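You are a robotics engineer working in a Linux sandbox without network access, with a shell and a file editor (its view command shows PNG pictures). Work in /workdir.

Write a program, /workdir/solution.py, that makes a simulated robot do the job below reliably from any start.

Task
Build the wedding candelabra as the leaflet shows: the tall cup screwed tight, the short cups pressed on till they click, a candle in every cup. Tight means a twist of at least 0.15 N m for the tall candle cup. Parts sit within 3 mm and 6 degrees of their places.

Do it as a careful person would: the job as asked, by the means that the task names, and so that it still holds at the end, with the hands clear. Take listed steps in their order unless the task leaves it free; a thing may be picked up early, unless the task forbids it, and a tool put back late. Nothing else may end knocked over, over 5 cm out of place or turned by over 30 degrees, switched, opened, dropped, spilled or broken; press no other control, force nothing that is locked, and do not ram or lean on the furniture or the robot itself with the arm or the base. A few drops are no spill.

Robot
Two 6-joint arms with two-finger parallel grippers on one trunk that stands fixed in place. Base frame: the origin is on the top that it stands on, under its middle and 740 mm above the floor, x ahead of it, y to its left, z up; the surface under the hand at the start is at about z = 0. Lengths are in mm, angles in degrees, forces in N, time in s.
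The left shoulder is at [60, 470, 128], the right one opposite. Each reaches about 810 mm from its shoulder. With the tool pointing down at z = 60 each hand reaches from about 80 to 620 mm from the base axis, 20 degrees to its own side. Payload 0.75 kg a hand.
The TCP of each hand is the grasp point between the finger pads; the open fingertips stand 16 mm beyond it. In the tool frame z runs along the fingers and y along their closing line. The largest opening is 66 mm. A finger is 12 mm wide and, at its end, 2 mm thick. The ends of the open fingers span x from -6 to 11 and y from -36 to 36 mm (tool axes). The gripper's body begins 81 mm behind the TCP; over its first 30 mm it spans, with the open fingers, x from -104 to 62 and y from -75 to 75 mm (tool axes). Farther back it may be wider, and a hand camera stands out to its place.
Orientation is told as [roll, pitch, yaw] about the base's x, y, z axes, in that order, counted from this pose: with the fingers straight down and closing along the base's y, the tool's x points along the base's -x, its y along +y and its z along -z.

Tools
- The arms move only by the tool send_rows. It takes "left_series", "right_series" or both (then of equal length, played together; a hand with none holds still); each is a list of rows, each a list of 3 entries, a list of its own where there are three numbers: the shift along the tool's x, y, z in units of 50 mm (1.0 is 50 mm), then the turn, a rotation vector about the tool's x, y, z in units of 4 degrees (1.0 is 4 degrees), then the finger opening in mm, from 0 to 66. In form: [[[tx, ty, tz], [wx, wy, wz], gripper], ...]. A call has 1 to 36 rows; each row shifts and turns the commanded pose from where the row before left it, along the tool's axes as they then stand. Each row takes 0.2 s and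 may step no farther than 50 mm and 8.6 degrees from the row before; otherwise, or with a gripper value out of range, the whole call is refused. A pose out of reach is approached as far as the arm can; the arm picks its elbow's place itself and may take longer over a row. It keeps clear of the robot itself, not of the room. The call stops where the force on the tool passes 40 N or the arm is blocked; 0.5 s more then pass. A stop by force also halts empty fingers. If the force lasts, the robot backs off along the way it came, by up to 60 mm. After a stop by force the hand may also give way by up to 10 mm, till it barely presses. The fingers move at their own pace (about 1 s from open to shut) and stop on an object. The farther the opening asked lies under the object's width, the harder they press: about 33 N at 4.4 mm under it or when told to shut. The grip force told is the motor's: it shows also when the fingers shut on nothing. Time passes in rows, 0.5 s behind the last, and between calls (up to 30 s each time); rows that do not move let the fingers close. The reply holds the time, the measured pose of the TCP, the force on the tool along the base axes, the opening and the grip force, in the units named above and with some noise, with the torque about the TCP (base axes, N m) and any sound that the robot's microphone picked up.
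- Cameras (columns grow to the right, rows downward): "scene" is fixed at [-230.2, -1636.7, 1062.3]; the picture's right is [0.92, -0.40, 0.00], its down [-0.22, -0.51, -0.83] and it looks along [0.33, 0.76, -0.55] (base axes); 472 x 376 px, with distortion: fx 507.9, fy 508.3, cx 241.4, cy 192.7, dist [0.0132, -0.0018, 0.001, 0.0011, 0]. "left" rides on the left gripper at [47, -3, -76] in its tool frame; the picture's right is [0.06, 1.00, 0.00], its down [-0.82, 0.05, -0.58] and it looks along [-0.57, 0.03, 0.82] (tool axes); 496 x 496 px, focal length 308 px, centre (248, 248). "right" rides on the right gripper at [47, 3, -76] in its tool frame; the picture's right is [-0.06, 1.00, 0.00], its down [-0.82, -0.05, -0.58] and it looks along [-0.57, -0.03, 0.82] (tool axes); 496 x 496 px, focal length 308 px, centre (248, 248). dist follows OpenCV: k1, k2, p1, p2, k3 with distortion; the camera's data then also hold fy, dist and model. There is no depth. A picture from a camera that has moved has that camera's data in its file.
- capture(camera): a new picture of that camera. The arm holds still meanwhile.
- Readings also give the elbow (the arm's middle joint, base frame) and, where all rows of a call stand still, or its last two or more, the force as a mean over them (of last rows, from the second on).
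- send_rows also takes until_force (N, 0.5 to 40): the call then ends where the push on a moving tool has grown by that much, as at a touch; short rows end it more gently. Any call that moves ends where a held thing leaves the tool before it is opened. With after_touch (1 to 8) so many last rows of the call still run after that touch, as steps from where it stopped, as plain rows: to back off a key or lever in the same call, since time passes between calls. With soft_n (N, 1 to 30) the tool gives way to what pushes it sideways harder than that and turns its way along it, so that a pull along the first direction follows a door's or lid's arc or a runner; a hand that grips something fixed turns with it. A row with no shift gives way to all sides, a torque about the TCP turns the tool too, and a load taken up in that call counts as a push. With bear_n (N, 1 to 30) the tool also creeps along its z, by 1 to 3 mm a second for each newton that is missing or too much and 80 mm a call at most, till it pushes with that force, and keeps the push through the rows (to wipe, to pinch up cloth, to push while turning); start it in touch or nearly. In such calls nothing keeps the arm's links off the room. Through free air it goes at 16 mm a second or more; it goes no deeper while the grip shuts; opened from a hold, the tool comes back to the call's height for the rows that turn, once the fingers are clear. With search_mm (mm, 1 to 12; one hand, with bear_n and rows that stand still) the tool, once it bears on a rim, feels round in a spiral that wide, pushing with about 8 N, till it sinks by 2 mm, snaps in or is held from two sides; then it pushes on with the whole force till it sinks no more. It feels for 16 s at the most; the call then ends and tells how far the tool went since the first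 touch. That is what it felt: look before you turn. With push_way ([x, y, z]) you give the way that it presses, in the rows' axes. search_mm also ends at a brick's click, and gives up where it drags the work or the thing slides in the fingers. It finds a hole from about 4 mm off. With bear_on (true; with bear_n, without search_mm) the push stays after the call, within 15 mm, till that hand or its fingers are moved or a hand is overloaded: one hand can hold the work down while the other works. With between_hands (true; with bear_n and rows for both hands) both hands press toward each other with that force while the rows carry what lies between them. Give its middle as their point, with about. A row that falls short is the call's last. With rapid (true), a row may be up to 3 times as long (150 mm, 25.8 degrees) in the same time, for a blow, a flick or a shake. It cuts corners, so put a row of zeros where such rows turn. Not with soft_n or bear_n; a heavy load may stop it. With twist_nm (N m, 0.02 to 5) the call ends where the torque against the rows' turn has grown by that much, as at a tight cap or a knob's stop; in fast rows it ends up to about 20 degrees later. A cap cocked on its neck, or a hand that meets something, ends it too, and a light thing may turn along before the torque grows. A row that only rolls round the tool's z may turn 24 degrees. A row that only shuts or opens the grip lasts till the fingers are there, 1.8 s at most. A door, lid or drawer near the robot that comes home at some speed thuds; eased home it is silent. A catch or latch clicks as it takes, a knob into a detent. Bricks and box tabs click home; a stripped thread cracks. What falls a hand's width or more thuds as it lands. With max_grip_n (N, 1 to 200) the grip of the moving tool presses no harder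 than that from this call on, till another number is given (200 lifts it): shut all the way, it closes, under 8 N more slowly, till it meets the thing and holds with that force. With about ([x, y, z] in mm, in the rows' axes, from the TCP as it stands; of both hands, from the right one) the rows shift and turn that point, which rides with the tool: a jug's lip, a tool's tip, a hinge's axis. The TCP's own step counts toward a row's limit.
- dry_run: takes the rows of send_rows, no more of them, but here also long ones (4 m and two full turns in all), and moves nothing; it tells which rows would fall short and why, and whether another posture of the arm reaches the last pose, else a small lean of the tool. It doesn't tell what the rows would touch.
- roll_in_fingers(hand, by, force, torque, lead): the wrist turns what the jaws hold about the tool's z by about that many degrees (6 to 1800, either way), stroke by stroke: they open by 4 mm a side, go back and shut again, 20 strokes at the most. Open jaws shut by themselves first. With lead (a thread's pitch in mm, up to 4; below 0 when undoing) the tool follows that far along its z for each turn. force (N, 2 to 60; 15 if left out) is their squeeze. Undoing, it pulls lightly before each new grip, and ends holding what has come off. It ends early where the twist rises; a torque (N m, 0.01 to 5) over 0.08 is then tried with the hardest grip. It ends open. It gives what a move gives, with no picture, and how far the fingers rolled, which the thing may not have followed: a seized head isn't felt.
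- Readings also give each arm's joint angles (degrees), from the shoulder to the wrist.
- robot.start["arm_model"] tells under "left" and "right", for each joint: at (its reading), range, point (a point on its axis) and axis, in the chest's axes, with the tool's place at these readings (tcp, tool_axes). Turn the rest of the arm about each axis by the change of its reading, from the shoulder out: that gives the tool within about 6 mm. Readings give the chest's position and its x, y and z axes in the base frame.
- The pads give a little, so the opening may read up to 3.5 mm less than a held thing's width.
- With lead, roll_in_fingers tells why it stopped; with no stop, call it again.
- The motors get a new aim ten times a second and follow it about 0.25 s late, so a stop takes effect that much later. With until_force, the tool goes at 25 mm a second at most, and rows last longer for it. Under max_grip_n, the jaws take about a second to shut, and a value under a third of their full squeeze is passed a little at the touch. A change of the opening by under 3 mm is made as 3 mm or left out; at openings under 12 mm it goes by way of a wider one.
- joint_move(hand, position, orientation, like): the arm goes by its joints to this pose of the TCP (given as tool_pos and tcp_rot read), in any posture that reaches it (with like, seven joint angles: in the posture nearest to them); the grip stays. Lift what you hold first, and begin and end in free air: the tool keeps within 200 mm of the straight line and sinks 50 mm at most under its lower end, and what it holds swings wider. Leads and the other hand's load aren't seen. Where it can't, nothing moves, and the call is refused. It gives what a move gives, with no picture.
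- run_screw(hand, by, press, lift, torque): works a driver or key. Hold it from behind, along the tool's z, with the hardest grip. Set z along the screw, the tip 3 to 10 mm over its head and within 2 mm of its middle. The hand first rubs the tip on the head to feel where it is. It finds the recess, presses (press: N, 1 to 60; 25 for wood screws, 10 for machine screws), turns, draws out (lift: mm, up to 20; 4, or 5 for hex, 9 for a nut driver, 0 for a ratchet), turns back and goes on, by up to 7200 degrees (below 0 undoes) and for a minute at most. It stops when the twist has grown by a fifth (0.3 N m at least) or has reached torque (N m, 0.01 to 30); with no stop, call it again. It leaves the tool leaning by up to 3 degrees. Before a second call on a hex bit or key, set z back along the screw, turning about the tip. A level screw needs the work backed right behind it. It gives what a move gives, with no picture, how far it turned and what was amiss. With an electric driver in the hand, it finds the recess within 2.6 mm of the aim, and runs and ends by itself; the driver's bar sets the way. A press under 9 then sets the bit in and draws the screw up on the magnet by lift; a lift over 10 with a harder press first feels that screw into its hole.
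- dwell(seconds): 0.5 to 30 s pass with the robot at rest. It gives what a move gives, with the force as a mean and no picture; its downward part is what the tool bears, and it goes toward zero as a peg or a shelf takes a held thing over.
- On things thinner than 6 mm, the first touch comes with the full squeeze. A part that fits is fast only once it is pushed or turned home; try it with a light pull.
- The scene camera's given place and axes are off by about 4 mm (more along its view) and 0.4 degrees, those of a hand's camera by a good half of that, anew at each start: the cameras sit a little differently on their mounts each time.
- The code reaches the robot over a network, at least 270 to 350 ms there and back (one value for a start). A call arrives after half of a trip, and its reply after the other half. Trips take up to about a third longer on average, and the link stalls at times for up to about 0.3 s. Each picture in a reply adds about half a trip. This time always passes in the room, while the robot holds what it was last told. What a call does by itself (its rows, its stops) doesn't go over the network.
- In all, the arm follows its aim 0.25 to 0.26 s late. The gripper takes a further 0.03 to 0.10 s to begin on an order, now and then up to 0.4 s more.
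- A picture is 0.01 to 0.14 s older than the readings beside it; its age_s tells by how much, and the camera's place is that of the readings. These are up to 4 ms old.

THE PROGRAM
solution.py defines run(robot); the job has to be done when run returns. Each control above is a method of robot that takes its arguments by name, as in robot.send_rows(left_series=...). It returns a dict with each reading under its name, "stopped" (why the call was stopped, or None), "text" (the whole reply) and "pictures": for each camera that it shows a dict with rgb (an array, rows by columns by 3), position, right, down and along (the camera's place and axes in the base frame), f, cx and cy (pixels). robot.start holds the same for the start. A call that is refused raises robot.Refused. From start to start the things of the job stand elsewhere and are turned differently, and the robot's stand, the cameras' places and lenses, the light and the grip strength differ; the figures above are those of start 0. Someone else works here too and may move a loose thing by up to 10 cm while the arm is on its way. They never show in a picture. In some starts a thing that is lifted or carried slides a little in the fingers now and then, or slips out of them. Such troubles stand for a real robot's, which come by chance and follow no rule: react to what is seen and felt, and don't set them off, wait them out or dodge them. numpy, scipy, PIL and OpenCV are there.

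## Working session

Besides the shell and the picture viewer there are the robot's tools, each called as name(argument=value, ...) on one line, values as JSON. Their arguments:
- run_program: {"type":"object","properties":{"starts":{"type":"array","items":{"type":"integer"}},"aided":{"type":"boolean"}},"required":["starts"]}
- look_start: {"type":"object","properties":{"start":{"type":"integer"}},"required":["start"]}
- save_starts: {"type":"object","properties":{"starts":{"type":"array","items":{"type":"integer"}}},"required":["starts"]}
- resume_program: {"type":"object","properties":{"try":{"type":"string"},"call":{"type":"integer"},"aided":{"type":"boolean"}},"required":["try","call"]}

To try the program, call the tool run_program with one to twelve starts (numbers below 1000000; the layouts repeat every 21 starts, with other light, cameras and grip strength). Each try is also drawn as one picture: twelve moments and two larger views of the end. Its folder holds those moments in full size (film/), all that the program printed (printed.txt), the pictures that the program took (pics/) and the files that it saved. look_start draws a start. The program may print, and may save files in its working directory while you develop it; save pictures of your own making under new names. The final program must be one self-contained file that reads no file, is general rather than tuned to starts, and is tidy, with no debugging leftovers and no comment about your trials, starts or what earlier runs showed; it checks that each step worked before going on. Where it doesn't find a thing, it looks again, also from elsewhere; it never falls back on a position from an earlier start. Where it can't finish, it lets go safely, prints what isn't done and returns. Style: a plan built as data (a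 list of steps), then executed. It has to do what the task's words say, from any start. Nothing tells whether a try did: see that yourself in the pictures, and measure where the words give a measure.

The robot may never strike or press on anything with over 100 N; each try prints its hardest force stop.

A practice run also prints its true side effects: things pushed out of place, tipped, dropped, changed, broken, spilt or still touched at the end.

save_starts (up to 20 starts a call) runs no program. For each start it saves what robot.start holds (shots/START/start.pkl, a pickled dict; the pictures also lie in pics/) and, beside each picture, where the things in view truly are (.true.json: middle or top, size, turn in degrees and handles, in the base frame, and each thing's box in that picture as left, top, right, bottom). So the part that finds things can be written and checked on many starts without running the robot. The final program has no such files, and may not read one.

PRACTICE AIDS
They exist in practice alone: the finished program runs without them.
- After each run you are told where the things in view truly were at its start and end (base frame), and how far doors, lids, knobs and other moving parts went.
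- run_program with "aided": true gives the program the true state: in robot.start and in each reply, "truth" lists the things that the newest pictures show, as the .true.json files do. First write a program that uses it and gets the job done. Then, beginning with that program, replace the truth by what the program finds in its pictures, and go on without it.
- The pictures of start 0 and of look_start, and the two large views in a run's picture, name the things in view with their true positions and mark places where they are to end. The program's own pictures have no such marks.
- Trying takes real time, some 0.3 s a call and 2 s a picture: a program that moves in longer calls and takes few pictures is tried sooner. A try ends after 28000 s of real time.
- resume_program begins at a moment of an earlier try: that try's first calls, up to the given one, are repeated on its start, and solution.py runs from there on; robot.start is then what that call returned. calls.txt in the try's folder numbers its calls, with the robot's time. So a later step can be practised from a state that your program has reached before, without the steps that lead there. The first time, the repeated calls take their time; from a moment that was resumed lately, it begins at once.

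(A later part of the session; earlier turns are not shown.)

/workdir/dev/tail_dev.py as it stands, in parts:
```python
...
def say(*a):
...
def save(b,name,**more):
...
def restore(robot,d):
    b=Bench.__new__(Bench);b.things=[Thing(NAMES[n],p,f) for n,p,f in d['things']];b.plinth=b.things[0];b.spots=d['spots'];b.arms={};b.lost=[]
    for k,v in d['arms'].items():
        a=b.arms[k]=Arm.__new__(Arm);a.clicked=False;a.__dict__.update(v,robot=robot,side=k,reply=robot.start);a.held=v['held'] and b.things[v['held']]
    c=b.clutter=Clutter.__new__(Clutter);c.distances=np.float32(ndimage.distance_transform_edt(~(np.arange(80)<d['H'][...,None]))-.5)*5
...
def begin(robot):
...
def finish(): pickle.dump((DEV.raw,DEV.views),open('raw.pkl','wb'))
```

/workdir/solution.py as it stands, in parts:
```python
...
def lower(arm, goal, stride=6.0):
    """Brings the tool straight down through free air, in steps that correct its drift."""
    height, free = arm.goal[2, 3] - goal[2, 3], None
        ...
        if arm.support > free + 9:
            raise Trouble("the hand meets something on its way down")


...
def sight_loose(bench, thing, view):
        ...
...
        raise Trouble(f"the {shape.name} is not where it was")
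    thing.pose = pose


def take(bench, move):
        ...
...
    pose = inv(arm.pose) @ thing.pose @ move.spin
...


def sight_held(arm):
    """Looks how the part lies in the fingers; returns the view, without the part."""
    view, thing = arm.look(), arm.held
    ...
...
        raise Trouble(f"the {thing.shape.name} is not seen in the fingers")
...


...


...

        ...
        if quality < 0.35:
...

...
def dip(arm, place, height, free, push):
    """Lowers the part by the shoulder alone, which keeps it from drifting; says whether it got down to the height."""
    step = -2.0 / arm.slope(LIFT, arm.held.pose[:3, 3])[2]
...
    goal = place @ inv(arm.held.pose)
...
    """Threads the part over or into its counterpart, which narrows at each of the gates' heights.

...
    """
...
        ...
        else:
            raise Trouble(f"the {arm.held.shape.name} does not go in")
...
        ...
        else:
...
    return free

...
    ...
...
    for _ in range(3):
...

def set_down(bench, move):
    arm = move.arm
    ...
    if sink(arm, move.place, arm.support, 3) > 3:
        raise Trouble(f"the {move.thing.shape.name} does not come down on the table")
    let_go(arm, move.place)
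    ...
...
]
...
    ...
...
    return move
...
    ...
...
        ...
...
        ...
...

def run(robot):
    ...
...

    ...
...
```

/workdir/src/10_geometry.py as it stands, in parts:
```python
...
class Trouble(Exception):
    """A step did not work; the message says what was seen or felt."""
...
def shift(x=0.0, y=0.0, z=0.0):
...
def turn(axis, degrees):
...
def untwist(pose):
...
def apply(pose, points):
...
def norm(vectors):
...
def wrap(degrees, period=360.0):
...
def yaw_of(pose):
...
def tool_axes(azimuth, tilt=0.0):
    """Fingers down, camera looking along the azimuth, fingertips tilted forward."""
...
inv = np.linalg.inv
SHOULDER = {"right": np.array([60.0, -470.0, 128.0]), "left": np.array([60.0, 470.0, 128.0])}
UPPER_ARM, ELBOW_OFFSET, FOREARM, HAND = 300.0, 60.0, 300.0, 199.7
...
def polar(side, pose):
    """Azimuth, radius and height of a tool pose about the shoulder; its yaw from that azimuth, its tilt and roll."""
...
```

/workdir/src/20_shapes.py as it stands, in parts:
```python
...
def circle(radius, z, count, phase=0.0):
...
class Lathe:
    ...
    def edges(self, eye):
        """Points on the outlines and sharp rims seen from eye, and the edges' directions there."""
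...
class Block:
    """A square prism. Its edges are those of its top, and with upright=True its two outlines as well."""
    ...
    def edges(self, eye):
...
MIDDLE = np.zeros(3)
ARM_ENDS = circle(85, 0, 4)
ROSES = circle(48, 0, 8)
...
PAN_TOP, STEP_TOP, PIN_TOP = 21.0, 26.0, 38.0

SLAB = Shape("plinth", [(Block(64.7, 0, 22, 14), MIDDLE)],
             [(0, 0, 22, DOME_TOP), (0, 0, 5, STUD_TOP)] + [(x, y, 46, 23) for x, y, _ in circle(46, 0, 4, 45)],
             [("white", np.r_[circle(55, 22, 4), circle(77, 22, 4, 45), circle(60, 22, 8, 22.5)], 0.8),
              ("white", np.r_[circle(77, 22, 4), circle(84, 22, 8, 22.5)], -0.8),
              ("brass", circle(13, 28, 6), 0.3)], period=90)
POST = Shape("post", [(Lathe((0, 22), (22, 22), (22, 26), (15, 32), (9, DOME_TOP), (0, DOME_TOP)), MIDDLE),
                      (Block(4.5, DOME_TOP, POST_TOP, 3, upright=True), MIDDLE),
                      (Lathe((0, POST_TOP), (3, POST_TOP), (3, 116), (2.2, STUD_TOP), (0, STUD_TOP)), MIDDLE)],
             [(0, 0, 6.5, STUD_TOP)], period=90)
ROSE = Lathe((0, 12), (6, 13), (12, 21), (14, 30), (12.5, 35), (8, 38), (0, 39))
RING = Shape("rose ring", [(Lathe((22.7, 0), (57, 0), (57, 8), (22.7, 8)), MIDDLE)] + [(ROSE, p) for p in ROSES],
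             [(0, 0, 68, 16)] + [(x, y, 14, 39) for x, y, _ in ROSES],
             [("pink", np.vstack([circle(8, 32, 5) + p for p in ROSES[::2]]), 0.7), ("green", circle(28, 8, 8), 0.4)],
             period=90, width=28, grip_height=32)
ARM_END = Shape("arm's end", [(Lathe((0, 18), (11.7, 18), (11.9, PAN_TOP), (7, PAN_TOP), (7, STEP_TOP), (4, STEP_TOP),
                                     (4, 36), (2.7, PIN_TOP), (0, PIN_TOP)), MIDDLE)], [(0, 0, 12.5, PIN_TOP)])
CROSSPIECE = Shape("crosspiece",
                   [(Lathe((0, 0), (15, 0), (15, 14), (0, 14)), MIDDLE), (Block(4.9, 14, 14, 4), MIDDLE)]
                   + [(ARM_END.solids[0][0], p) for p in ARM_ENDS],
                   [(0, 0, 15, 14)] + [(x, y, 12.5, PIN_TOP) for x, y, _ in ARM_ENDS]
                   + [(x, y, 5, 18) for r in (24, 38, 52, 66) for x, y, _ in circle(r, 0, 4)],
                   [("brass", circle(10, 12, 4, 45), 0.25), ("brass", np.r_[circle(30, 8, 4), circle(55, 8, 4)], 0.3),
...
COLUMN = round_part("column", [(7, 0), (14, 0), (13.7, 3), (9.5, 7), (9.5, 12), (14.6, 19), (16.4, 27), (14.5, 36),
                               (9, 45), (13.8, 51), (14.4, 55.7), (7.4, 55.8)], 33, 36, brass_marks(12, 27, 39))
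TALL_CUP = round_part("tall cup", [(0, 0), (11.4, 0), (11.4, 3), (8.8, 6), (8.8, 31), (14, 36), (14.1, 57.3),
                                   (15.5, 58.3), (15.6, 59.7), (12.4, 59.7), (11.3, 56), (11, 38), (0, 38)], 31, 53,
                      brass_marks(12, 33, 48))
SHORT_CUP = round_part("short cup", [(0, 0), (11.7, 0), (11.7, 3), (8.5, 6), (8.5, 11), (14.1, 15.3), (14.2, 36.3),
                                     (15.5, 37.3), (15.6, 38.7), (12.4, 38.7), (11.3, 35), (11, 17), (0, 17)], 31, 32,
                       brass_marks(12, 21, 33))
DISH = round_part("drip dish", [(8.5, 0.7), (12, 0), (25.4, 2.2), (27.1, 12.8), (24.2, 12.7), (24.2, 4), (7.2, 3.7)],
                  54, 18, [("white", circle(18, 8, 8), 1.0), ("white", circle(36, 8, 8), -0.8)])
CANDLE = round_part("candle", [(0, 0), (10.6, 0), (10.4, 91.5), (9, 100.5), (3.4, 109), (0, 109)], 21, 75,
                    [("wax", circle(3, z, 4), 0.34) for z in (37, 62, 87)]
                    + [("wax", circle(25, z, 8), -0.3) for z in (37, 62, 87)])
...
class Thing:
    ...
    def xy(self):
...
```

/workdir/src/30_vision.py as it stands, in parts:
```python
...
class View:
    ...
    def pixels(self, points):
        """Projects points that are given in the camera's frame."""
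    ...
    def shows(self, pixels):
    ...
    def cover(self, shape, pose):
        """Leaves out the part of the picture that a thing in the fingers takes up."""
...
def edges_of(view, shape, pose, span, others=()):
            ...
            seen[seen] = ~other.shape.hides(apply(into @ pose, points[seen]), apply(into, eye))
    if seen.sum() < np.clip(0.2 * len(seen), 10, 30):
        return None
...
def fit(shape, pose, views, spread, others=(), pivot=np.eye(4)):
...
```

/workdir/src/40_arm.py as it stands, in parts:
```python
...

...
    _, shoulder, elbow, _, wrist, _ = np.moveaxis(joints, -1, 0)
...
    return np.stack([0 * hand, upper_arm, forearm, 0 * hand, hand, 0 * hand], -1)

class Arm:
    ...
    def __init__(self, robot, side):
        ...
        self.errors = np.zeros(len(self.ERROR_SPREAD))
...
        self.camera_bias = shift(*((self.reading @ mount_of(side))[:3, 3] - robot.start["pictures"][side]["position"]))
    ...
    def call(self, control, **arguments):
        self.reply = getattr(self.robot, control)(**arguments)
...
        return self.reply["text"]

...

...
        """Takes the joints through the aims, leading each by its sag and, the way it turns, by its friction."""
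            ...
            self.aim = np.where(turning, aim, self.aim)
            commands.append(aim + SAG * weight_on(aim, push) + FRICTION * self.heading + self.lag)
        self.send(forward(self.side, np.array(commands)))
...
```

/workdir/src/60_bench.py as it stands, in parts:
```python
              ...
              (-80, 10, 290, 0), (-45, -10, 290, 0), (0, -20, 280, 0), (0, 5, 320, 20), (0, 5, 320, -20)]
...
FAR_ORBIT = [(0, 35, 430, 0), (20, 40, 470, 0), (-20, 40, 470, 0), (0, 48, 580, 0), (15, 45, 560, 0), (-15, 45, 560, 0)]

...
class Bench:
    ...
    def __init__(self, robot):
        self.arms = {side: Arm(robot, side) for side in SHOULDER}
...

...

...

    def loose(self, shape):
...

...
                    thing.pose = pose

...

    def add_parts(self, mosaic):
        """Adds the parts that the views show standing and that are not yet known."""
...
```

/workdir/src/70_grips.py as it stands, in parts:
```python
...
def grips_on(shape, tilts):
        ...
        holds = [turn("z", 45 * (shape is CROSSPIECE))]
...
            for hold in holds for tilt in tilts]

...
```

```bash
cd /workdir && python3 - <<'E'
import re
def sub(f,a,b,n=1):
    s=open(f).read();assert s.count(a)>=1,(f,a);open(f,'w').write(s.replace(a,b) if n==0 else s.replace(a,b,n))
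f='src/40_arm.py'
sub(f,'''def weight_on(joints):
    """The torque that the arm's weight puts on each joint, in a measure of its own."""
    _, shoulder, elbow, _, wrist, _ = np.moveaxis(joints, -1, 0)
    hand = 0.09 * np.sin(shoulder + elbow + wrist)
    forearm = 0.42 * np.sin(shoulder + elbow) + hand
    upper_arm = 0.13 * np.cos(shoulder) + 0.66 * np.sin(shoulder) + forearm
''','''def weight_on(joints, push=0.0):
    """The torque (kg m) that the arm's weight puts on each joint, while the tool pushes down on something."""
    _, shoulder, elbow, _, wrist, _ = np.moveaxis(joints, -1, 0)
    borne = push / 9810
    hand = (0.09 - borne * HAND) * np.sin(shoulder + elbow + wrist)
    forearm = (0.42 - borne * FOREARM) * np.sin(shoulder + elbow) + hand
    upper_arm = (0.13 - borne * ELBOW_OFFSET) * np.cos(shoulder) + (0.66 - borne * UPPER_ARM) * np.sin(shoulder) + forearm
''')
sub(f,'self.opening, self.held = OPEN, None','self.opening, self.held, self.clicked = OPEN, None, False')
sub(f,'''        self.reply = getattr(self.robot, control)(**arguments)
''','''        self.reply = getattr(self.robot, control)(**arguments)
        self.clicked |= "click" in self.reply["text"]
''')
sub(f,'def drive(self, aims):','def drive(self, aims, push=0.0):')
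sub(f,'SAG * weight_on(aim) + FRICTION','SAG * weight_on(aim, push) + FRICTION')
sub('src/30_vision.py','max(10, 0.2 * len(seen))','np.clip(0.2 * len(seen), 10, 30)')
sub('src/20_shapes.py','PLINTH_TOP, DOME_TOP, POST_TOP, STUD_TOP = 22.0, 34.0, 104.0, 117.0','PLINTH_TOP, DOME_TOP, POST_TOP, STUD_TOP = 24.0, 34.0, 104.0, 117.0')
sub('src/20_shapes.py','Block(64.7, 0, PLINTH_TOP, 14)','Block(64.7, 0, 22, 14)')
sub('src/70_grips.py','''    return [(hold @ shift(z=shape.grip_height) @ tool_axes(0, tilt) @ shift(-PAD), ((tilt - tilts[0]) / 22) ** 2)
''','''    pad = 0 if shape is TALL_CUP else PAD
    return [(hold @ shift(z=shape.grip_height) @ tool_axes(0, tilt) @ shift(-pad), ((tilt - tilts[0]) / 22) ** 2)
''')
E
cat > src/80_skills.py <<'E'
# ---------------------------------------------------------------- handling

# how a part may shift and turn in the fingers, in the tool's axes: as it is gripped, and when it slides
GRIPPED, SLID = (1.5, 0.6, 1.5, 0.3, 0.6, 0.5), (4, 0.8, 6, 1.5, 8, 1.5)
FEELS = np.vstack([MIDDLE, circle(0.9, 0, 5), circle(1.8, 0, 8)])
TIGHT = 0.22


def lower(arm, goal, stride=6.0):
    """Brings the tool straight down through free air, in steps that correct its drift."""
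    height, free = arm.goal[2, 3] - goal[2, 3], None
    for step, height in enumerate(np.linspace(height, 0, int(max(height, 0) / stride) + 2)[1:]):
        if step:
            arm.learn()
        arm.follow([shift(z=height) @ goal])
        free = arm.support if free is None else min(free, arm.support) if step > 1 else arm.support
        if arm.support > free + 9:
            raise Trouble("the hand meets something on its way down")


def rise(arm, height, stride=5.0):
    poses = shift(z=np.linspace(0, height, int(height / stride) + 2)[1:]) @ arm.goal
    arm.follow([pose for pose in poses if arm.reaches(pose)] or [arm.goal])


def sight_loose(bench, thing, view):
    shape = thing.shape
    pose, quality = fit(shape, thing.pose, [view], (4, 4, 0, 0, 0, 2 * bool(shape.period)), bench.standing(thing))
    if quality < 0.28:
        bench.lose(thing)
        raise Trouble(f"the {shape.name} is not where it was")
    thing.pose = pose


def take(bench, move):
    arm, thing, shape = move.arm, move.thing, move.thing.shape
    above = shift(z=shape.height - shape.grip_height + 35)
    bench.travel(arm, above @ thing.pose @ move.spin @ move.grip)
    arm.set_fingers(opening_for(shape))
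    sight_loose(bench, thing, arm.look())
    grasp = thing.pose @ move.spin @ move.grip
    arm.follow([shift(z=-8) @ above @ grasp])
    arm.align(MIDDLE, grasp[:2, 3], 1.2)
    lower(arm, grasp, stride=8)
    for _ in range(3):
        if arm.miss()[2] > 1.5:
            arm.learn(1.0)
            arm.follow([grasp])
    arm.align(MIDDLE, grasp[:2, 3], 0.9)
    arm.set_fingers(0, SQUEEZE[shape])
    if not -6 < arm.gap - shape.width < 3.5:
        arm.set_fingers(opening_for(shape))
        bench.lose(thing)
        raise Trouble(f"the fingers do not shut on the {shape.name}")
    pose = inv(arm.pose) @ thing.pose @ move.spin
    thing.pose = shift(y=-apply(pose, move.grip[:3, 3])[1]) @ pose
    arm.held = thing
    rise(arm, lift_for(shape), stride=4)


def sight_held(arm):
    """Looks how the part lies in the fingers; returns the view, without the part."""
    view, thing = arm.look(), arm.held
    (pose, quality), (other, rival) = (fit(thing.shape, view.tool @ thing.pose, [view], spread, pivot=inv(thing.pose))
                                       for spread in (GRIPPED, SLID))
    if max(quality, rival) < 0.25:
        raise Trouble(f"the {thing.shape.name} is not seen in the fingers")
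    pose = other if rival > quality + 0.1 else pose
    thing.pose = inv(view.tool) @ pose
    view.cover(thing.shape, pose)
    return view


def vantages(bench, arm, view, above, guide):
    """Two tool poses near the one above the seat, from which the camera sees the guide past the part in the hand."""
    ahead = turn("z", yaw_of(above) + 180)
    offsets = np.array(list(product((-40, -20, 0, 20, 40), (-70, -45, -25, 0, 25, 45, 70), (0, 25))), float)
    poses = shift(*apply(ahead, offsets).T) @ above
    points = apply(guide.pose, guide.shape.edges(apply(inv(guide.pose), (above @ arm.mount)[:3, 3]))[0])
    points = np.vstack([points + step for step in circle(5, 0, 4)])
    shown = np.array([view.shows(view.pixels(apply(inv(pose @ arm.mount), points))).mean() for pose in poses])
    free = arm.reaches(poses) & (bench.room(arm, poses, arm.gap, bench.standing(), arm.held) > 12)
    merit = np.where(free, shown - norm(offsets) / 250, -np.inf)
    first = merit.argmax()
    second = np.where(norm(offsets[:, :2] - offsets[first, :2]) > 40, merit, -np.inf).argmax()
    return [poses[i] for i in (second, first) if free[i] and shown[i] > 0.3]


def sight_seat(bench, arm, step, place):
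    """Brings the part over its place and measures that place, by the parts that guide it there."""
    def guide_at(shape, z):
        return Thing(shape, shift(*seat[:2, 3], z + seat[2, 3] - step.seat[2, 3]) @ turn("z", yaw_of(seat)))

    seat, views = bench.seat(step), []
    view = sight_held(arm)
    above = shift(z=step.entry + 24) @ place @ inv(arm.held.pose)
    for pose in vantages(bench, arm, view, above, guide_at(*step.guides[0])) + [above]:
        bench.travel(arm, pose)
        views.append(sight_held(arm))
    spin, found = inv(seat) @ place, []
    for shape, z in step.guides:
        guide, spread = guide_at(shape, z), 1.0 if found else 3.5
        pose, quality = fit(shape, guide.pose, views, (spread, spread, 0.6, 0, 0, 0), found)
        if quality < 0.35:
            raise Trouble(f"the {shape.name} is not seen where the {step.shape.name} belongs")
        seat = pose @ inv(guide.pose) @ seat
        found.append(Thing(shape, pose))
    return seat @ spin


def height_over(arm, place):
    return (arm.pose @ arm.held.pose)[2, 3] - place[2, 3]


def dip(arm, place, height, free, push):
    """Lowers the part by the shoulder alone, which keeps it from drifting; says whether it got down to the height."""
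    step = -2.0 / arm.slope(LIFT, arm.held.pose[:3, 3])[2]
    arm.turn_only({LIFT: step})
    for _ in range(12):
        if height_over(arm, place) < height or arm.support > free + push:
            break
        arm.drive([arm.aim + step * np.eye(6)[LIFT]])
    return height_over(arm, place) < height


def sink(arm, place, free, push, floor=-12.0):
    """Lowers the part till it bears with the push, or to the floor; returns how far above its place it is then."""
    goal = place @ inv(arm.held.pose)
    aim = height_over(arm, place)
    while aim > floor - 12 and height_over(arm, place) > floor:
        aim -= 4.0 if aim > floor + 16 else 2.0
        arm.follow([shift(z=aim) @ goal])
        if arm.support > free + push:
            break
    return height_over(arm, place)


def insert(arm, place, gates, rest):
    """Threads the part over or into its counterpart, which narrows at each of the gates' heights.

    It is to come to rest no higher than given. Returns what the force reads while the part sinks freely.
    """
    bottom, goal = arm.held.pose[:3, 3], place @ inv(arm.held.pose)
    lower(arm, shift(z=gates[0] + 4) @ goal, stride=5)
    free = arm.support
    for gate, following in zip(gates, gates[1:] + (None,)):
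        for offset in FEELS:
            arm.align(bottom, (place[:3, 3] + offset)[:2], 0.4)
            if dip(arm, place, max(gate - 3, rest), free, 5):
                break
            arm.follow([shift(z=gate + height) @ goal for height in (3, 6, 8)])
            arm.follow([shift(*offset) @ shift(z=gate + 3) @ goal])
        else:
            raise Trouble(f"the {arm.held.shape.name} does not go in")
        floor = following + 4 if following else -12
        for offset in FEELS:
            height = sink(arm, shift(*offset) @ place, free, 6, floor)
            if height < max(floor, rest):
                break
            arm.follow([shift(z=height + 3) @ goal])
        else:
            raise Trouble(f"the {arm.held.shape.name} sticks {height:.0f} mm above its place")
    return free


def press_home(arm, place, free):
    """Pushes the part straight down, harder and harder, till it clicks."""
    goal = arm.joints_for(place @ inv(arm.held.pose))
    for push in range(4, 44, 3):
        if arm.clicked or arm.support > free + 30:
            break
        arm.drive([goal], push)
    if not arm.clicked:
        raise Trouble(f"the {arm.held.shape.name} does not click")
    arm.drive([arm.joints])


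def screw_tight(arm, place, free):
    for _ in range(3):
        text = arm.call("roll_in_fingers", hand=arm.side, by=1800, force=20, torque=TIGHT, lead=1.0)
        if "torque" in text:
            break
    arm.opening = arm.gap
    arm.anchor()


def let_go(arm, place):
    thing = arm.held
    arm.turn_only({})
    arm.set_fingers(release_for(thing.shape))
    thing.pose, arm.held, arm.goal = place, None, arm.pose
    rise(arm, thing.shape.height - thing.shape.grip_height + 35)


def set_down(bench, move):
    arm = move.arm
    bench.travel(arm, shift(z=35) @ move.place @ inv(arm.held.pose))
    sight_held(arm)
    lower(arm, shift(z=6) @ move.place @ inv(arm.held.pose))
    if sink(arm, move.place, arm.support, 3) > 3:
        raise Trouble(f"the {move.thing.shape.name} does not come down on the table")
    let_go(arm, move.place)
E
cat > src/90_plan.py <<'E'
# ---------------------------------------------------------------- the plan

@dataclass(eq=False)
class Step:
    name: str
    shape: Shape
    seat: np.ndarray        # where the part belongs, in the plinth's frame
    guides: list            # (shape, height) of what it is aimed at, the coarser one first
    gates: tuple            # the heights above its seat at which the way in narrows
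    fasten: callable = None
    rest: float = 2.5       # how far above its seat it may come to rest, before it is fastened
    tilts: tuple = None

    @property
    def entry(self):
        return self.gates[0]


HUB = POST_TOP - 14
ARMS = {name: shift(*ARM_ENDS[i]) for name, i in (("far", 0), ("left", 1), ("right", 3), ("near", 2))}
CUPS = [(name, end, SHORT_CUP, HUB + STEP_TOP) for name, end in ARMS.items()]
CUPS.insert(2, ("middle", shift(), TALL_CUP, POST_TOP))
PLAN = [
    Step("rose ring", RING, shift(z=PLINTH_TOP), [(POST, 0)], (STUD_TOP - PLINTH_TOP, 8)),
    Step("column", COLUMN, shift(z=DOME_TOP), [(POST, 0)], (STUD_TOP - DOME_TOP, POST_TOP - DOME_TOP)),
    Step("crosspiece", CROSSPIECE, shift(z=HUB), [(COLUMN, DOME_TOP), (POST, 0)], (STUD_TOP - HUB, POST_TOP - HUB)),
    Step("tall cup", TALL_CUP, shift(z=POST_TOP), [(CROSSPIECE, HUB)], (STUD_TOP - POST_TOP,), screw_tight, 10, (0,)),
    *[Step(f"{name} drip dish", DISH, end @ shift(z=HUB + PAN_TOP), [(ARM_END, HUB)],
           (PIN_TOP - PAN_TOP, STEP_TOP - PAN_TOP)) for name, end in ARMS.items()],
    *[Step(f"{name} short cup", SHORT_CUP, end @ shift(z=HUB + STEP_TOP), [(DISH, HUB + PAN_TOP), (ARM_END, HUB)],
           (PIN_TOP - STEP_TOP,), press_home, 7, (10, 0, 20)) for name, end in ARMS.items()],
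    *[Step(f"{name} candle", CANDLE, end @ shift(z=z + cup.height - 22), [(cup, z)], (22,)) for name, end, cup, z in CUPS],
]


def cheapest(moves):
    return min(filter(None, moves), key=lambda move: move.cost, default=None)


def relay(bench, move):
    take(bench, move)
    set_down(bench, move)


def make_room(bench, steps):
    """Moves aside the parts that the hands could not take any more once these steps are under way."""
    for thing in [thing for thing in bench.things if thing.shape in (TALL_CUP, DISH, SHORT_CUP, CANDLE)]:
        shape = thing.shape
        step = next(step for step in steps if step.shape is shape)
        last = max(i for i, other in enumerate(steps) if other.shape is (SHORT_CUP if shape is CANDLE else shape))
        bulk = [Thing(other.shape, bench.seat(other)).bulk for other in steps[:last + 1]]
        costs = [hardship(bench, arm, thing.pose @ spins_of(shape) @ grip, lift_for(shape), opening_for(shape),
                          bench.standing(thing), bulk).min() + cost
                 for arm in bench.arms.values() for grip, cost in grips_on(shape, step.tilts or TILTS[shape])]
        if min(costs) > (8 if shape is CANDLE else 4):
            move = plan_relay(bench, thing, bench.seat(step), step.entry, step.tilts, bulk[:1])
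            if move:
                relay(bench, move)


def choose_move(bench, step):
    """The best way to do the step; a part that is badly placed for it is first brought to a better spot."""
    def direct(things):
        return cheapest(plan_move(bench, thing, bench.seat(step), step.entry, SHOULDER, step.tilts) for thing in things)

    things = bench.loose(step.shape)
    move = direct(things)
    if move is None or move.cost > 8:
        detour = cheapest(plan_relay(bench, thing, bench.seat(step), step.entry, step.tilts) for thing in things[:2])
        if detour and (move is None or detour.cost + 3 < move.cost):
            relay(bench, detour)
            move = direct([detour.thing])
    if move is None:
        raise Trouble(f"no hand can bring a {step.shape.name} to its place")
    return move


def mount(bench, step):
    if step.shape is CROSSPIECE:
        make_room(bench, PLAN[PLAN.index(step):])
    move = choose_move(bench, step)
    arm, thing = move.arm, move.thing
    take(bench, move)
    place = sight_seat(bench, arm, step, move.place)
    arm.clicked = False
    free = insert(arm, place, step.gates, step.rest)
    if step.fasten:
        step.fasten(arm, place, free)
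    let_go(arm, place)
    thing.placed = True
    if fit(thing.shape, place, [arm.look()], (1, 1, 0.7, 0, 0, 2 * bool(thing.shape.period)))[1] < 0.2:
        raise Trouble(f"the {thing.shape.name} is not seen in its place")
    if step.shape in (CROSSPIECE, TALL_CUP):
        bench.resight_stand()


def recover(bench):
    """After trouble: brings the hands clear and looks for whatever has gone from its place."""
    for arm in bench.arms.values():
        if arm.held and arm.gap < arm.held.shape.width - 7:
            arm.held.pose = arm.pose
            bench.lose(arm.held)
            arm.held = None
        if arm.held:
            raise Trouble("still holding")
        rise(arm, max(200 - arm.goal[2, 3], 0))
    bench.search()


def carry_out(bench, step):
    for _ in range(4):
        try:
            return mount(bench, step)
        except Trouble as trouble:
            print(f"{step.name}: {trouble}")
            recover(bench)
    raise Trouble(f"the {step.name} cannot be put in its place")


def run(robot):
    bench, steps = Bench(robot), list(PLAN)
    try:
        bench.survey()
        while steps:
            carry_out(bench, steps[0])
            steps.pop(0)
    except Trouble as trouble:
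        print(f"Giving up: {trouble}. Not done: {', '.join(step.name for step in steps)}.")
E
python3 - <<'E'
def sub(f,a,b,n=1):
    s=open(f).read();assert s.count(a)>=1,(f,a);open(f,'w').write(s.replace(a,b,n))
f='/workdir/src/60_bench.py'
sub(f,'''        self.things, self.plinth, self.clutter, self.spots = [], None, None, None
''','''        self.things, self.lost, self.plinth, self.clutter, self.spots = [], [], None, None, None

    def seat(self, step):
        """Where a step's part belongs; once the crosspiece is on, that is reckoned from it."""
        for thing in self.things:
            if thing.placed and thing.shape is CROSSPIECE:
                return shift(*thing.xy) @ turn("z", yaw_of(self.plinth.pose) + wrap(
                    yaw_of(thing.pose) - yaw_of(self.plinth.pose), 90)) @ step.seat
        return self.plinth.pose @ step.seat

    def lose(self, thing):
        self.things.remove(thing)
        self.lost.append(thing)
''')
sub(f,'''    def add_parts(self, mosaic):''','''    def resight_stand(self):
        """Measures anew how the plinth stands, and the crosspiece on it."""
        views = self.orbit(self.arms["right"], np.r_[self.plinth.xy, 80], OVERVIEW)
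        for thing in self.things:
            if thing.placed and thing.shape in (SLAB, CROSSPIECE):
                pose, quality = fit(thing.shape, thing.pose, views, (3, 3, 0, 0, 0, 3), self.standing(thing))
                if quality > 0.45:
                    thing.pose = pose

    def search(self):
        """Looks for the parts that are lost, round the places where they were last seen."""
        while self.lost:
            thing = self.lost.pop()
            side = "left" if thing.xy[1] > 60 else "right"
            views = self.orbit(self.arms[side], np.r_[thing.xy, 10], NEAR_ORBIT[:9:2])
            self.add_parts(Mosaic(views, thing.xy - 170, thing.xy + 170))

    def add_parts(self, mosaic):''')
sub(f,'FAR_ORBIT =','OVERVIEW = [(20, 20, 300, 0), (-20, 20, 300, 0), (0, 35, 320, 0)]\nFAR_ORBIT =')
f='/workdir/dev/tail_dev.py'
sub(f,"b.spots=d['spots'];b.arms={}","b.spots=d['spots'];b.arms={};b.lost=[]")
sub(f,"a.__dict__.update(v,robot=robot","a.clicked=False;a.__dict__.update(v,robot=robot")
E
cat > dev/tail_all.py <<'E'
def wrap_fn(name,fmt):
    f=globals()[name]
    def g(*a,**k):
        say('>>',name,fmt(*a,**k) if fmt else '');return f(*a,**k)
    globals()[name]=g
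wrap_fn('take',lambda b,m:f"{m.thing.shape.name} {m.arm.side} {m.thing.pose[:3,3]} {polar(m.arm.side,m.thing.pose@m.spin@m.grip)} -> {polar(m.arm.side,m.place@m.grip)} cost {m.cost:.1f}")
wrap_fn('insert',lambda a,p,g,r:f"{a.held.shape.name} {p[:3,3]} held {untwist(a.held.pose@tool_axes(0))}")
wrap_fn('let_go',lambda a,p:f"{a.held.shape.name} off {(a.pose@a.held.pose)[:3,3]-p[:3,3]}")
for n in('set_down','recover','press_home','sight_seat'): wrap_fn(n,None)
_print=print
def print(*a,**k):
    if 'file' not in k: say('!!',*a)
    _print(*a,**k)
def run(robot):
    try:
        b=begin(robot);first=sum(t.placed for t in b.things)-1
        for i,step in list(enumerate(PLAN))[first:LAST]:
            say('STEP',i,step.name,'clock',max(a.reply['clock'] for a in b.arms.values()));carry_out(b,step);save(b,str(i))
    except Exception as e: say(traceback.format_exc());_print('EXC',repr(e))
    finish()
LAST=99
E
python3 build.py tail_dev tail_all
```

```text
1616 lines
```

run_program(starts=[0,1,3], aided=true)

```text
start 0: the program ran to its end; ended at 202 s after 112 calls; force stops 0; side effects: cb ring is still touched; picture: runs/013_start0/film.png
truly, at the start (base frame, mm): marble plinth middle [360.0, -330.0, 58.0], turned -90.0 degrees; rose ring middle [455.0, -515.0, 19.0], turned -90.0 degrees; candelabra column middle [386.0, -714.0, 28.0], turned -175.0 degrees; candelabra crosspiece middle [266.0, -525.0, 18.0], turned -42.0 degrees; drip dish middle [326.0, -215.0, 7.0], turned -122.0 degrees; drip dish middle [236.0, -39.0, 7.0], turned 98.0 degrees; drip dish middle [335.0, -96.0, 7.0], turned -129.0 degrees; drip dish middle [187.0, -331.0, 7.0], turned 112.0 degrees; dinner candle middle [445.0, -205.0, 63.0], turned -90.0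 degrees; dinner candle middle [445.0, -155.0, 63.0], turned -90.0 degrees; dinner candle middle [445.0, -105.0, 63.0], turned -90.0 degrees; dinner candle middle [445.0, -55.0, 63.0], turned -90.0 degrees; dinner candle middle [445.0, -5.0, 63.0], turned -90.0 degrees; tall candle cup middle [72.0, -632.0, 30.0], turned 158.0 degrees; short candle cup middle [136.0, -176.0, 20.0], turned -161.0 degrees; short candle cup middle [483.0, -268.0, 20.0], turned -6.0 degrees
truly, at the end (base frame, mm): marble plinth middle [360.0, -330.0, 58.0], turned -90.0 degrees; rose ring middle [362.0, -329.0, 158.0], turned -91.0 degrees; candelabra column middle [386.0, -714.0, 28.0], turned -175.0 degrees; candelabra crosspiece middle [266.0, -525.0, 18.0], turned -42.0 degrees; drip dish middle [326.0, -215.0, 7.0], turned -122.0 degrees; drip dish middle [236.0, -39.0, 7.0], turned 98.0 degrees; drip dish middle [335.0, -96.0, 7.0], turned -129.0 degrees; drip dish middle [187.0, -331.0, 7.0], turned 112.0 degrees; dinner candle middle [445.0, -205.0, 63.0], turned -90.0 degrees; dinner candle middle [445.0, -155.0, 63.0], turned -90.0 degrees; dinner candle middle [445.0, -55.0, 63.0], turned -90.0 degrees; dinner candle middle [445.0, -5.0, 63.0], turned -90.0 degrees; tall candle cup middle [72.0, -632.0, 30.0], turned 158.0 degrees; short candle cup middle [136.0, -176.0, 20.0], turned -161.0 degrees; short candle cup middle [483.0, -268.0, 20.0], turned -6.0 degrees; short candle cup middle [474.0, -352.0, 20.0], turned 74.0 degrees
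rose ring: the post is not seen where the rose ring belongs
EXC Trouble('still holding')

start 1: the program ran to its end; ended at 1308 s after 789 calls; force stops 0; side effects: cb cup is still touched; picture: runs/013_start1/film.png
truly, at the start (base frame, mm): marble plinth middle [368.0, -121.0, 58.0], turned -86.0 degrees; rose ring middle [455.0, -315.0, 19.0], turned -90.0 degrees; candelabra column middle [280.0, -503.0, 28.0], turned 173.0 degrees; candelabra crosspiece middle [264.0, -326.0, 18.0], turned -52.0 degrees; drip dish middle [227.0, 62.0, 7.0], turned -94.0 degrees; drip dish middle [108.0, 58.0, 7.0], turned -57.0 degrees; drip dish middle [579.0, 132.0, 7.0], turned -54.0 degrees; drip dish middle [270.0, 145.0, 7.0], turned 107.0 degrees; dinner candle middle [408.0, 5.0, 63.0], turned -97.0 degrees; dinner candle middle [414.0, 55.0, 63.0], turned -97.0 degrees; dinner candle middle [420.0, 104.0, 63.0], turned -97.0 degrees; dinner candle middle [426.0, 154.0, 63.0], turned -97.0 degrees; dinner candle middle [432.0, 204.0, 63.0], turned -97.0 degrees; tall candle cup middle [488.0, -128.0, 30.0], turned 10.0 degrees; short candle cup middle [327.0, 0.0, 20.0], turned -76.0 degrees; short candle cup middle [260.0, -94.0, 20.0], turned 63.0 degrees
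truly, at the end (base frame, mm): marble plinth middle [369.0, -120.0, 58.0], turned -86.0 degrees; rose ring middle [370.0, -120.0, 43.0], turned -86.0 degrees; candelabra column middle [369.0, -121.0, 62.0], turned -154.0 degrees; candelabra crosspiece middle [369.0, -120.0, 108.0], turned 4.0 degrees; drip dish middle [454.0, -115.0, 118.0], turned -121.0 degrees; drip dish middle [364.0, -35.0, 118.0], turned -143.0 degrees; drip dish middle [284.0, -125.0, 119.0], turned -20.0 degrees; drip dish middle [375.0, -204.0, 118.0], turned 93.0 degrees; dinner candle middle [408.0, 5.0, 63.0], turned -97.0 degrees; dinner candle middle [414.0, 55.0, 63.0], turned -97.0 degrees; dinner candle middle [420.0, 104.0, 63.0], turned -97.0 degrees; dinner candle middle [426.0, 154.0, 63.0], turned -97.0 degrees; dinner candle middle [432.0, 204.0, 63.0], turned -97.0 degrees; tall candle cup middle [369.0, -120.0, 135.0], turned -17.0 degrees; short candle cup middle [455.0, -114.0, 136.0], turned -97.0 degrees; short candle cup middle [385.0, -346.0, 20.0], turned 58.0 degrees
column: the fingers do not shut on the column
far short cup: the short cup does not click
EXC Trouble('still holding')

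start 3: the program ran to its end; ended at 1120 s after 623 calls; force stops 0; side effects: cb cup is still touched; picture: runs/013_start3/film.png
truly, at the start (base frame, mm): marble plinth middle [339.0, -169.0, 58.0], turned -85.0 degrees; rose ring middle [455.0, -365.0, 19.0], turned -90.0 degrees; candelabra column middle [441.0, -568.0, 28.0], turned 160.0 degrees; candelabra crosspiece middle [256.0, -388.0, 18.0], turned -32.0 degrees; drip dish middle [112.0, -135.0, 7.0], turned 36.0 degrees; drip dish middle [217.0, 73.0, 7.0], turned -164.0 degrees; drip dish middle [281.0, -37.0, 7.0], turned -80.0 degrees; drip dish middle [548.0, 99.0, 7.0], turned -76.0 degrees; dinner candle middle [421.0, -38.0, 63.0], turned -74.0 degrees; dinner candle middle [407.0, 10.0, 63.0], turned -74.0 degrees; dinner candle middle [393.0, 58.0, 63.0], turned -74.0 degrees; dinner candle middle [379.0, 106.0, 63.0], turned -74.0 degrees; dinner candle middle [365.0, 154.0, 63.0], turned -74.0 degrees; tall candle cup middle [180.0, -574.0, 30.0], turned 151.0 degrees; short candle cup middle [91.0, -210.0, 20.0], turned -56.0 degrees; short candle cup middle [486.0, -206.0, 20.0], turned -70.0 degrees
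truly, at the end (base frame, mm): marble plinth middle [339.0, -169.0, 58.0], turned -86.0 degrees; rose ring middle [339.0, -167.0, 43.0], turned -87.0 degrees; candelabra column middle [339.0, -169.0, 62.0], turned -159.0 degrees; candelabra crosspiece middle [339.0, -168.0, 108.0], turned 4.0 degrees; drip dish middle [424.0, -162.0, 118.0], turned 0.0 degrees; drip dish middle [333.0, -84.0, 118.0], turned 169.0 degrees; drip dish middle [346.0, -253.0, 118.0], turned -26.0 degrees; drip dish middle [254.0, -174.0, 119.0], turned -81.0 degrees; dinner candle middle [421.0, -38.0, 63.0], turned -74.0 degrees; dinner candle middle [407.0, 10.0, 63.0], turned -74.0 degrees; dinner candle middle [393.0, 58.0, 63.0], turned -74.0 degrees; dinner candle middle [379.0, 106.0, 63.0], turned -74.0 degrees; dinner candle middle [365.0, 154.0, 63.0], turned -74.0 degrees; tall candle cup middle [339.0, -169.0, 135.0], turned -162.0 degrees; short candle cup middle [424.0, -163.0, 136.0], turned -102.0 degrees; short candle cup middle [486.0, -206.0, 20.0], turned -70.0 degrees
far short cup: the short cup does not click
EXC Trouble('still holding')
```

```bash
cd /workdir && grep -E "^STEP|^!!" runs/013_start1/log.txt | tr '\n' ';'; echo; awk '/^>> insert tall/,/^STEP 4/' runs/013_start1/log.txt | cut -c1-520; awk '/^>> insert short/,/^Traceback/' runs/013_start1/log.txt | cut -c1-200
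```

```text
STEP 0 rose ring clock 192.4;STEP 1 column clock 326.9;!! column: the fingers do not shut on the column;STEP 2 crosspiece clock 475.0;STEP 3 tall cup clock 695.6;STEP 4 far drip dish clock 923.5;STEP 5 left drip dish clock 986.2;STEP 6 right drip dish clock 1050.9;STEP 7 near drip dish clock 1136.3;STEP 8 far short cup clock 1220.0;!! far short cup: the short cup does not click;
>> insert tall cup [ 374.5 -119.7  103.6] held [-0.5  0.4 52.3 -0.4 -0.8  0.8]
#483 r n1 at [ 376.3 -121.9  140.7] miss [-0.4 -2.8  3.4] F [ 0.3 -0.2  2.2] S1.8 gap 27.6  
#484 r n1 at [ 376.8 -121.3  134.0] miss [ 0.5 -2.8  0.9] F [-0.3 -1.1  1.9] S1.6 gap 27.6  
#485 r n1 at [ 375.1 -120.9  131.0] miss [-0.5 -1.3  2.1] F [ 4.5 -1.1  1.2] S0.2 gap 27.6  
#486 r n1 at [ 374.2 -121.2  124.6] miss [-1.2 -0.8 -0.2] F [5.8 0.1 0.9] S-0.1 gap 27.6  
#487 r n1 at [ 374.3 -120.7  121.1] miss [-0.9 -0.5  0.5] F [ 4.6 -0.2  0.8] S0.0 gap 27.6  
#488 r n1 at [ 375.4 -118.7  120.1] miss [ 1.4  0.0 -0.4] F [ 0.8 -0.0  0.2] S-0.3 gap 27.6  
#489 r n1 at [ 374.1 -120.7  118.7] miss [-1.0 -0.4 -1.9] F [-0.2 -0.3 -1.1] S-0.8 gap 27.6  
#490 r n1 at [ 375.0 -120.9  118.7] miss [-0.5 -1.2 -1.9] F [0.2 0.3 1.1] S0.8 gap 27.6  
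#491 r n1 at [ 375.7 -120.1  117.9] miss [ 0.6 -1.2 -2.7] F [2.4 1.2 0.7] S0.2 gap 27.6  
#492 r n1 at [ 373.9 -121.3  115.6] miss [-1.5 -0.6 -5.0] F [4.0 0.5 1.1] S0.5 gap 27.6  
#493 r n1 at [ 374.1 -120.4  115.6] miss [-0.8 -0.1 -5.0] F [ 0.9 -0.4  0.6] S0.1 gap 27.6  
#494 r n1 at [ 374.1 -120.2  115.5] miss [-0.6 -0.1 -5.1] F [-1.3  0.1 -0.8] S-1.0 gap 27.6  
#495 r n1 at [ 374.3 -120.1  115.5] miss [-0.4 -0.2 -5.1] F [-0.2 -0.1  1.8] S1.3 gap 27.6  
#496 r n1 at [ 374.5 -120.0  115.4] miss [-0.2 -0.2 -5.2] F [-2.1  1.0  4.6] S4.2 gap 27.6  
#497 r n1 at [ 374.2 -120.8  111.7] miss [-1.0 -0.5 -8.8] F [-7.2  0.1  0.1] S0.9 gap 28.0  
#498 r n1 at [ 374.4 -120.6  111.7] miss [-0.7 -0.5  3.9] F [ 5.1 -0.5  8.4] S7.4 gap 28.0  
#499 r n0 at [ 373.8 -121.7  111.3] miss [-1.9 -0.8  3.6] F [2.1 0.3 1.7] S1.2 gap 43.2 {'hand': 'right', 'by': 1800, 'force': 20, 'torque': 0.22, 'lead': 1.0} 
     fingers rolled: 1050.0 strokes: 7
#500 r n0 at [ 374.4 -121.3  109.5] miss [-1.2 -1.0  1.8] F [2.1 0.7 0.8] S0.4 gap 44.0 {'hand': 'right', 'by': 1800, 'force': 20, 'torque': 0.22, 'lead': 1.0} 
     fingers rolled: 900.0 strokes: 6
#501 r n0 at [ 373.8 -121.3  113.5] miss [-1.6 -0.6  5.8] F [ 0.8 -0.2  0.6] S0.4 gap 43.6 {'hand': 'right', 'by': 1800, 'force': 20, 'torque': 0.22, 'lead': 1.0} 
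     fingers rolled: 245.0 strokes: 4 stopped: the twist at the wrist rose to the torque asked for
#502 r n0 at [ 373.8 -121.3  113.5] miss [0.0 0.0 0.0] F [-0.6 -0.4 -0.6] S-0.3 gap 43.6  
>> let_go tall cup off [-0.6 -1.6 10.0]
#503 r n1 at [ 373.8 -121.3  113.7] miss [-0.0 -0.0  0.2] F [ 0.5  0.3 -2.1] S-1.9 gap 43.6  
#504 r n1 at [ 373.7 -121.3  113.9] miss [-0.1  0.1  0.4] F [-0.9 -0.4 -1.1] S-0.7 gap 39.6  
#505 r n9 at [ 373.2 -122.0  206.6] miss [-1.1 -0.1 -1.3] F [-4.8 -0.8 -3.5] S-2.3 gap 39.6  
#506 look ('rose ring', [370.0, -120.0, 43.0], -86.0, 0) ('bra column', [369.0, -121.0, 62.0], -154.0, 0) ('ble plinth', [369.0, -120.0, 58.0], -86.0, 0)
   fit63 tall cup q0.90 d [-1.1 -0.5  1.4  0.0 -0.0 -0.0] at [ 374.0 -120.9  105.0] lean 0.0 yaw 43.6
#507 r n7 at [ 339.4 -207.4  272.8] miss [ 0.7 -0.8 -2.6] F [5.2 0.3 3.0] S0.6 gap 39.6  
#508 look ('bra column', [369.0, -121.0, 62.0], -154.0, 0) ('ble plinth', [369.0, -120.0, 58.0], -86.0, 0) ('crosspiece', [369.0, -120.0, 108.0], 4.0, 0)
#509 r n9 at [ 289.7 -162.6  276.5] miss [1.0 1.2 1.2] F [-3.5  0.2 -3.6] S-1.8 gap 39.6  
#510 look ('bra column', [369.0, -121.0, 62.0], -154.0, 0) ('ble plinth', [369.0, -120.0, 58.0], -86.0, 0) ('crosspiece', [369.0, -120.0, 108.0], 4.0, 0)
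#511 r n6 at [ 267.4 -235.8  256.8] miss [-0.7  1.5 -0.8] F [3.7 0.8 2.8] S0.8 gap 39.6  
#512 look ('bra column', [369.0, -121.0, 62.0], -154.0, 0) ('ble plinth', [369.0, -120.0, 58.0], -86.0, 0) ('crosspiece', [369.0, -120.0, 108.0], 4.0, 0)
   fit64 plinth q0.63 d [ 0.1  0.0 -0.0 -0.0 -0.0 -0.0] at [ 373.6 -119.4   -0.0] lean 0.0 yaw 4.0
   fit65 crosspiece q0.80 d [ 0.0 -0.3 -0.0  0.0  0.0  0.0] at [ 374.3 -120.4   90.4] lean 0.0 yaw 3.6
== state 3 at call 512
STEP 4 far drip dish clock 923.5
>> insert short cup [ 459.5 -114.7  115.2] held [ 8.6 -0.1 30.8  0.0  9.2  0.1]
#756 r n1 at [ 458.1 -115.9  144.1] miss [-1.8  0.0 -3.8] F [3.8 0.7 1.5] S0.9 gap 28.0  
#757 r n1 at [ 458.0 -115.8  140.0] miss [-1.9  0.2 -3.7] F [ 7.2 -0.2  0.1] S-0.5 gap 28.0  
#758 r n1 at [ 459.4 -114.8  140.8] miss [-0.2  0.0  1.3] F [ 5.1 -0.7  1.0] S0.3 gap 28.0  
#759 r n1 at [ 459.8 -113.9  136.9] miss [0.7 0.3 1.6] F [ 8.6 -0.2  2.5] S1.5 gap 28.0  
#760 r n1 at [ 459.6 -114.4  132.9] miss [0.2 0.1 1.8] F [7.8 0.1 2.2] S1.4 gap 28.0  
#761 r n1 at [ 459.7 -114.4  132.9] miss [0.3 0.1 1.8] F [-1.7  0.4  0.4] S0.2 gap 28.0  
#762 r n1 at [ 459.9 -114.3  133.4] miss [0.5 0.0 2.3] F [-7.1  0.9 -3.1] S-2.4 gap 28.0  
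#763 r n1 at [ 460.3 -114.2  131.5] miss [ 1.0 -0.2  0.4] F [-6.9  0.2 -2.6] S-2.3 gap 28.0  
#764 r n1 at [ 460.4 -114.2  131.3] miss [ 1.0 -0.2  0.2] F [-2.1  0.5  1.1] S1.1 gap 28.0  
#765 r n1 at [ 460.4 -114.1  128.3] miss [ 1.0 -0.1 -2.8] F [-7.3  0.3 -3.4] S-2.7 gap 28.0  
#766 r n1 at [ 460.5 -114.0  128.0] miss [ 1.2 -0.1 -3.1] F [-4.6 -0.5 -0.4] S-0.3 gap 28.0  
#767 r n1 at [ 460.5 -113.9  126.9] miss [ 1.2 -0.1 -4.2] F [-9.0  0.5 -1.0] S-0.3 gap 28.0  
#768 r n1 at [ 461.0 -114.0  126.4] miss [ 1.5 -0.5 -4.7] F [-1.2 -0.4  3.4] S3.3 gap 28.0  
#769 r n1 at [ 461.1 -114.0  126.3] miss [ 1.6 -0.5 -4.8] F [1.0 0.7 6.4] S5.9 gap 28.0  
#770 r n1 at [ 460.6 -114.6  120.9] miss [  0.9  -0.7 -10.2] F [-6.2  0.8  0.1] S0.6 gap 28.0  
#771 r n1 at [ 460.5 -114.8  118.3] miss [ 0.7 -0.7  1.4] F [9.6 1.2 3.6] S2.9 gap 28.0  
#772 r n1 at [ 460.5 -114.9  118.3] miss [ 0.6 -0.8  3.4] F [8.1 0.4 4.2] S3.6 gap 28.0  
#773 r n1 at [ 460.5 -114.9  118.2] miss [ 0.6 -0.8  5.3] F [7.5 1.3 4.2] S3.5 gap 28.0  
#774 r n1 at [ 460.6 -114.8  118.1] miss [ 0.7 -0.8  7.2] F [7.8 1.2 5.5] S4.9 gap 28.0  
#775 r n1 at [ 460.6 -114.8  117.8] miss [ 0.8 -0.8  8.9] F [ 3.2  1.2 10.6] S10.2 gap 28.0  
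#776 r n1 at [ 460.4 -114.7  124.0] miss [ 0.7 -0.6 15.1] F [-2.6  0.5 -3.0] S-2.7 gap 28.0  
#777 r n1 at [ 460.5 -114.7  124.1] miss [ 0.7 -0.7 15.2] F [-1.9  0.9 -1.2] S-0.9 gap 28.0  
#778 r n1 at [ 460.5 -114.8  124.2] miss [ 0.7 -0.7 15.3] F [-4.4  0.6 -1.4] S-0.9 gap 28.0  
#779 r n1 at [ 460.3 -114.8  124.2] miss [ 0.5 -0.7 15.3] F [1.2 0.8 0.2] S-0.1 gap 28.0  
#780 r n1 at [ 460.4 -114.8  123.5] miss [ 0.6 -0.7 14.6] F [-3.7  0.7 -0.2] S0.1 gap 28.0  
#781 r n1 at [ 460.2 -115.3  121.0] miss [ 0.1 -0.9 12.0] F [-3.0  1.3 -1.1] S-0.6 gap 28.0  
#782 r n1 at [ 460.0 -115.3  118.6] miss [-0.0 -0.7  9.6] F [-2.3  1.7 -0.1] S0.3 gap 28.0  
#783 r n1 at [ 460.1 -115.3  118.0] miss [ 0.1 -0.9  9.0] F [-3.4  1.5  2.7] S3.1 gap 28.0  
#784 r n1 at [ 460.1 -115.4  117.9] miss [-0.1 -1.0  8.9] F [-6.3  1.1  4.6] S5.3 gap 28.0  
#785 r n1 at [ 459.1 -115.8  117.3] miss [-1.0 -0.6  8.4] F [-3.8  0.5  7.5] S7.9 gap 28.0  
#786 r n1 at [ 459.3 -115.8  117.3] miss [-0.9 -0.7  8.3] F [-1.9  0.9 11.6] S11.7 gap 28.0  
#787 r n1 at [ 459.1 -115.5  116.4] miss [-0.8 -0.4  7.5] F [-6.9  0.6 11.9] S12.6 gap 28.0  
#788 r n1 at [ 459.1 -115.5  116.4] miss [-0.8 -0.4  7.5] F [-4.5  0.9 16.2] S16.4 gap 28.0  
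#789 r n1 at [ 459.1 -115.5  116.3] miss [-0.8 -0.4  7.4] F [ 0.1 -0.5 20.1] S19.8 gap 28.0  
!! far short cup: the short cup does not click
>> recover 
Traceback (most recent call last):
```

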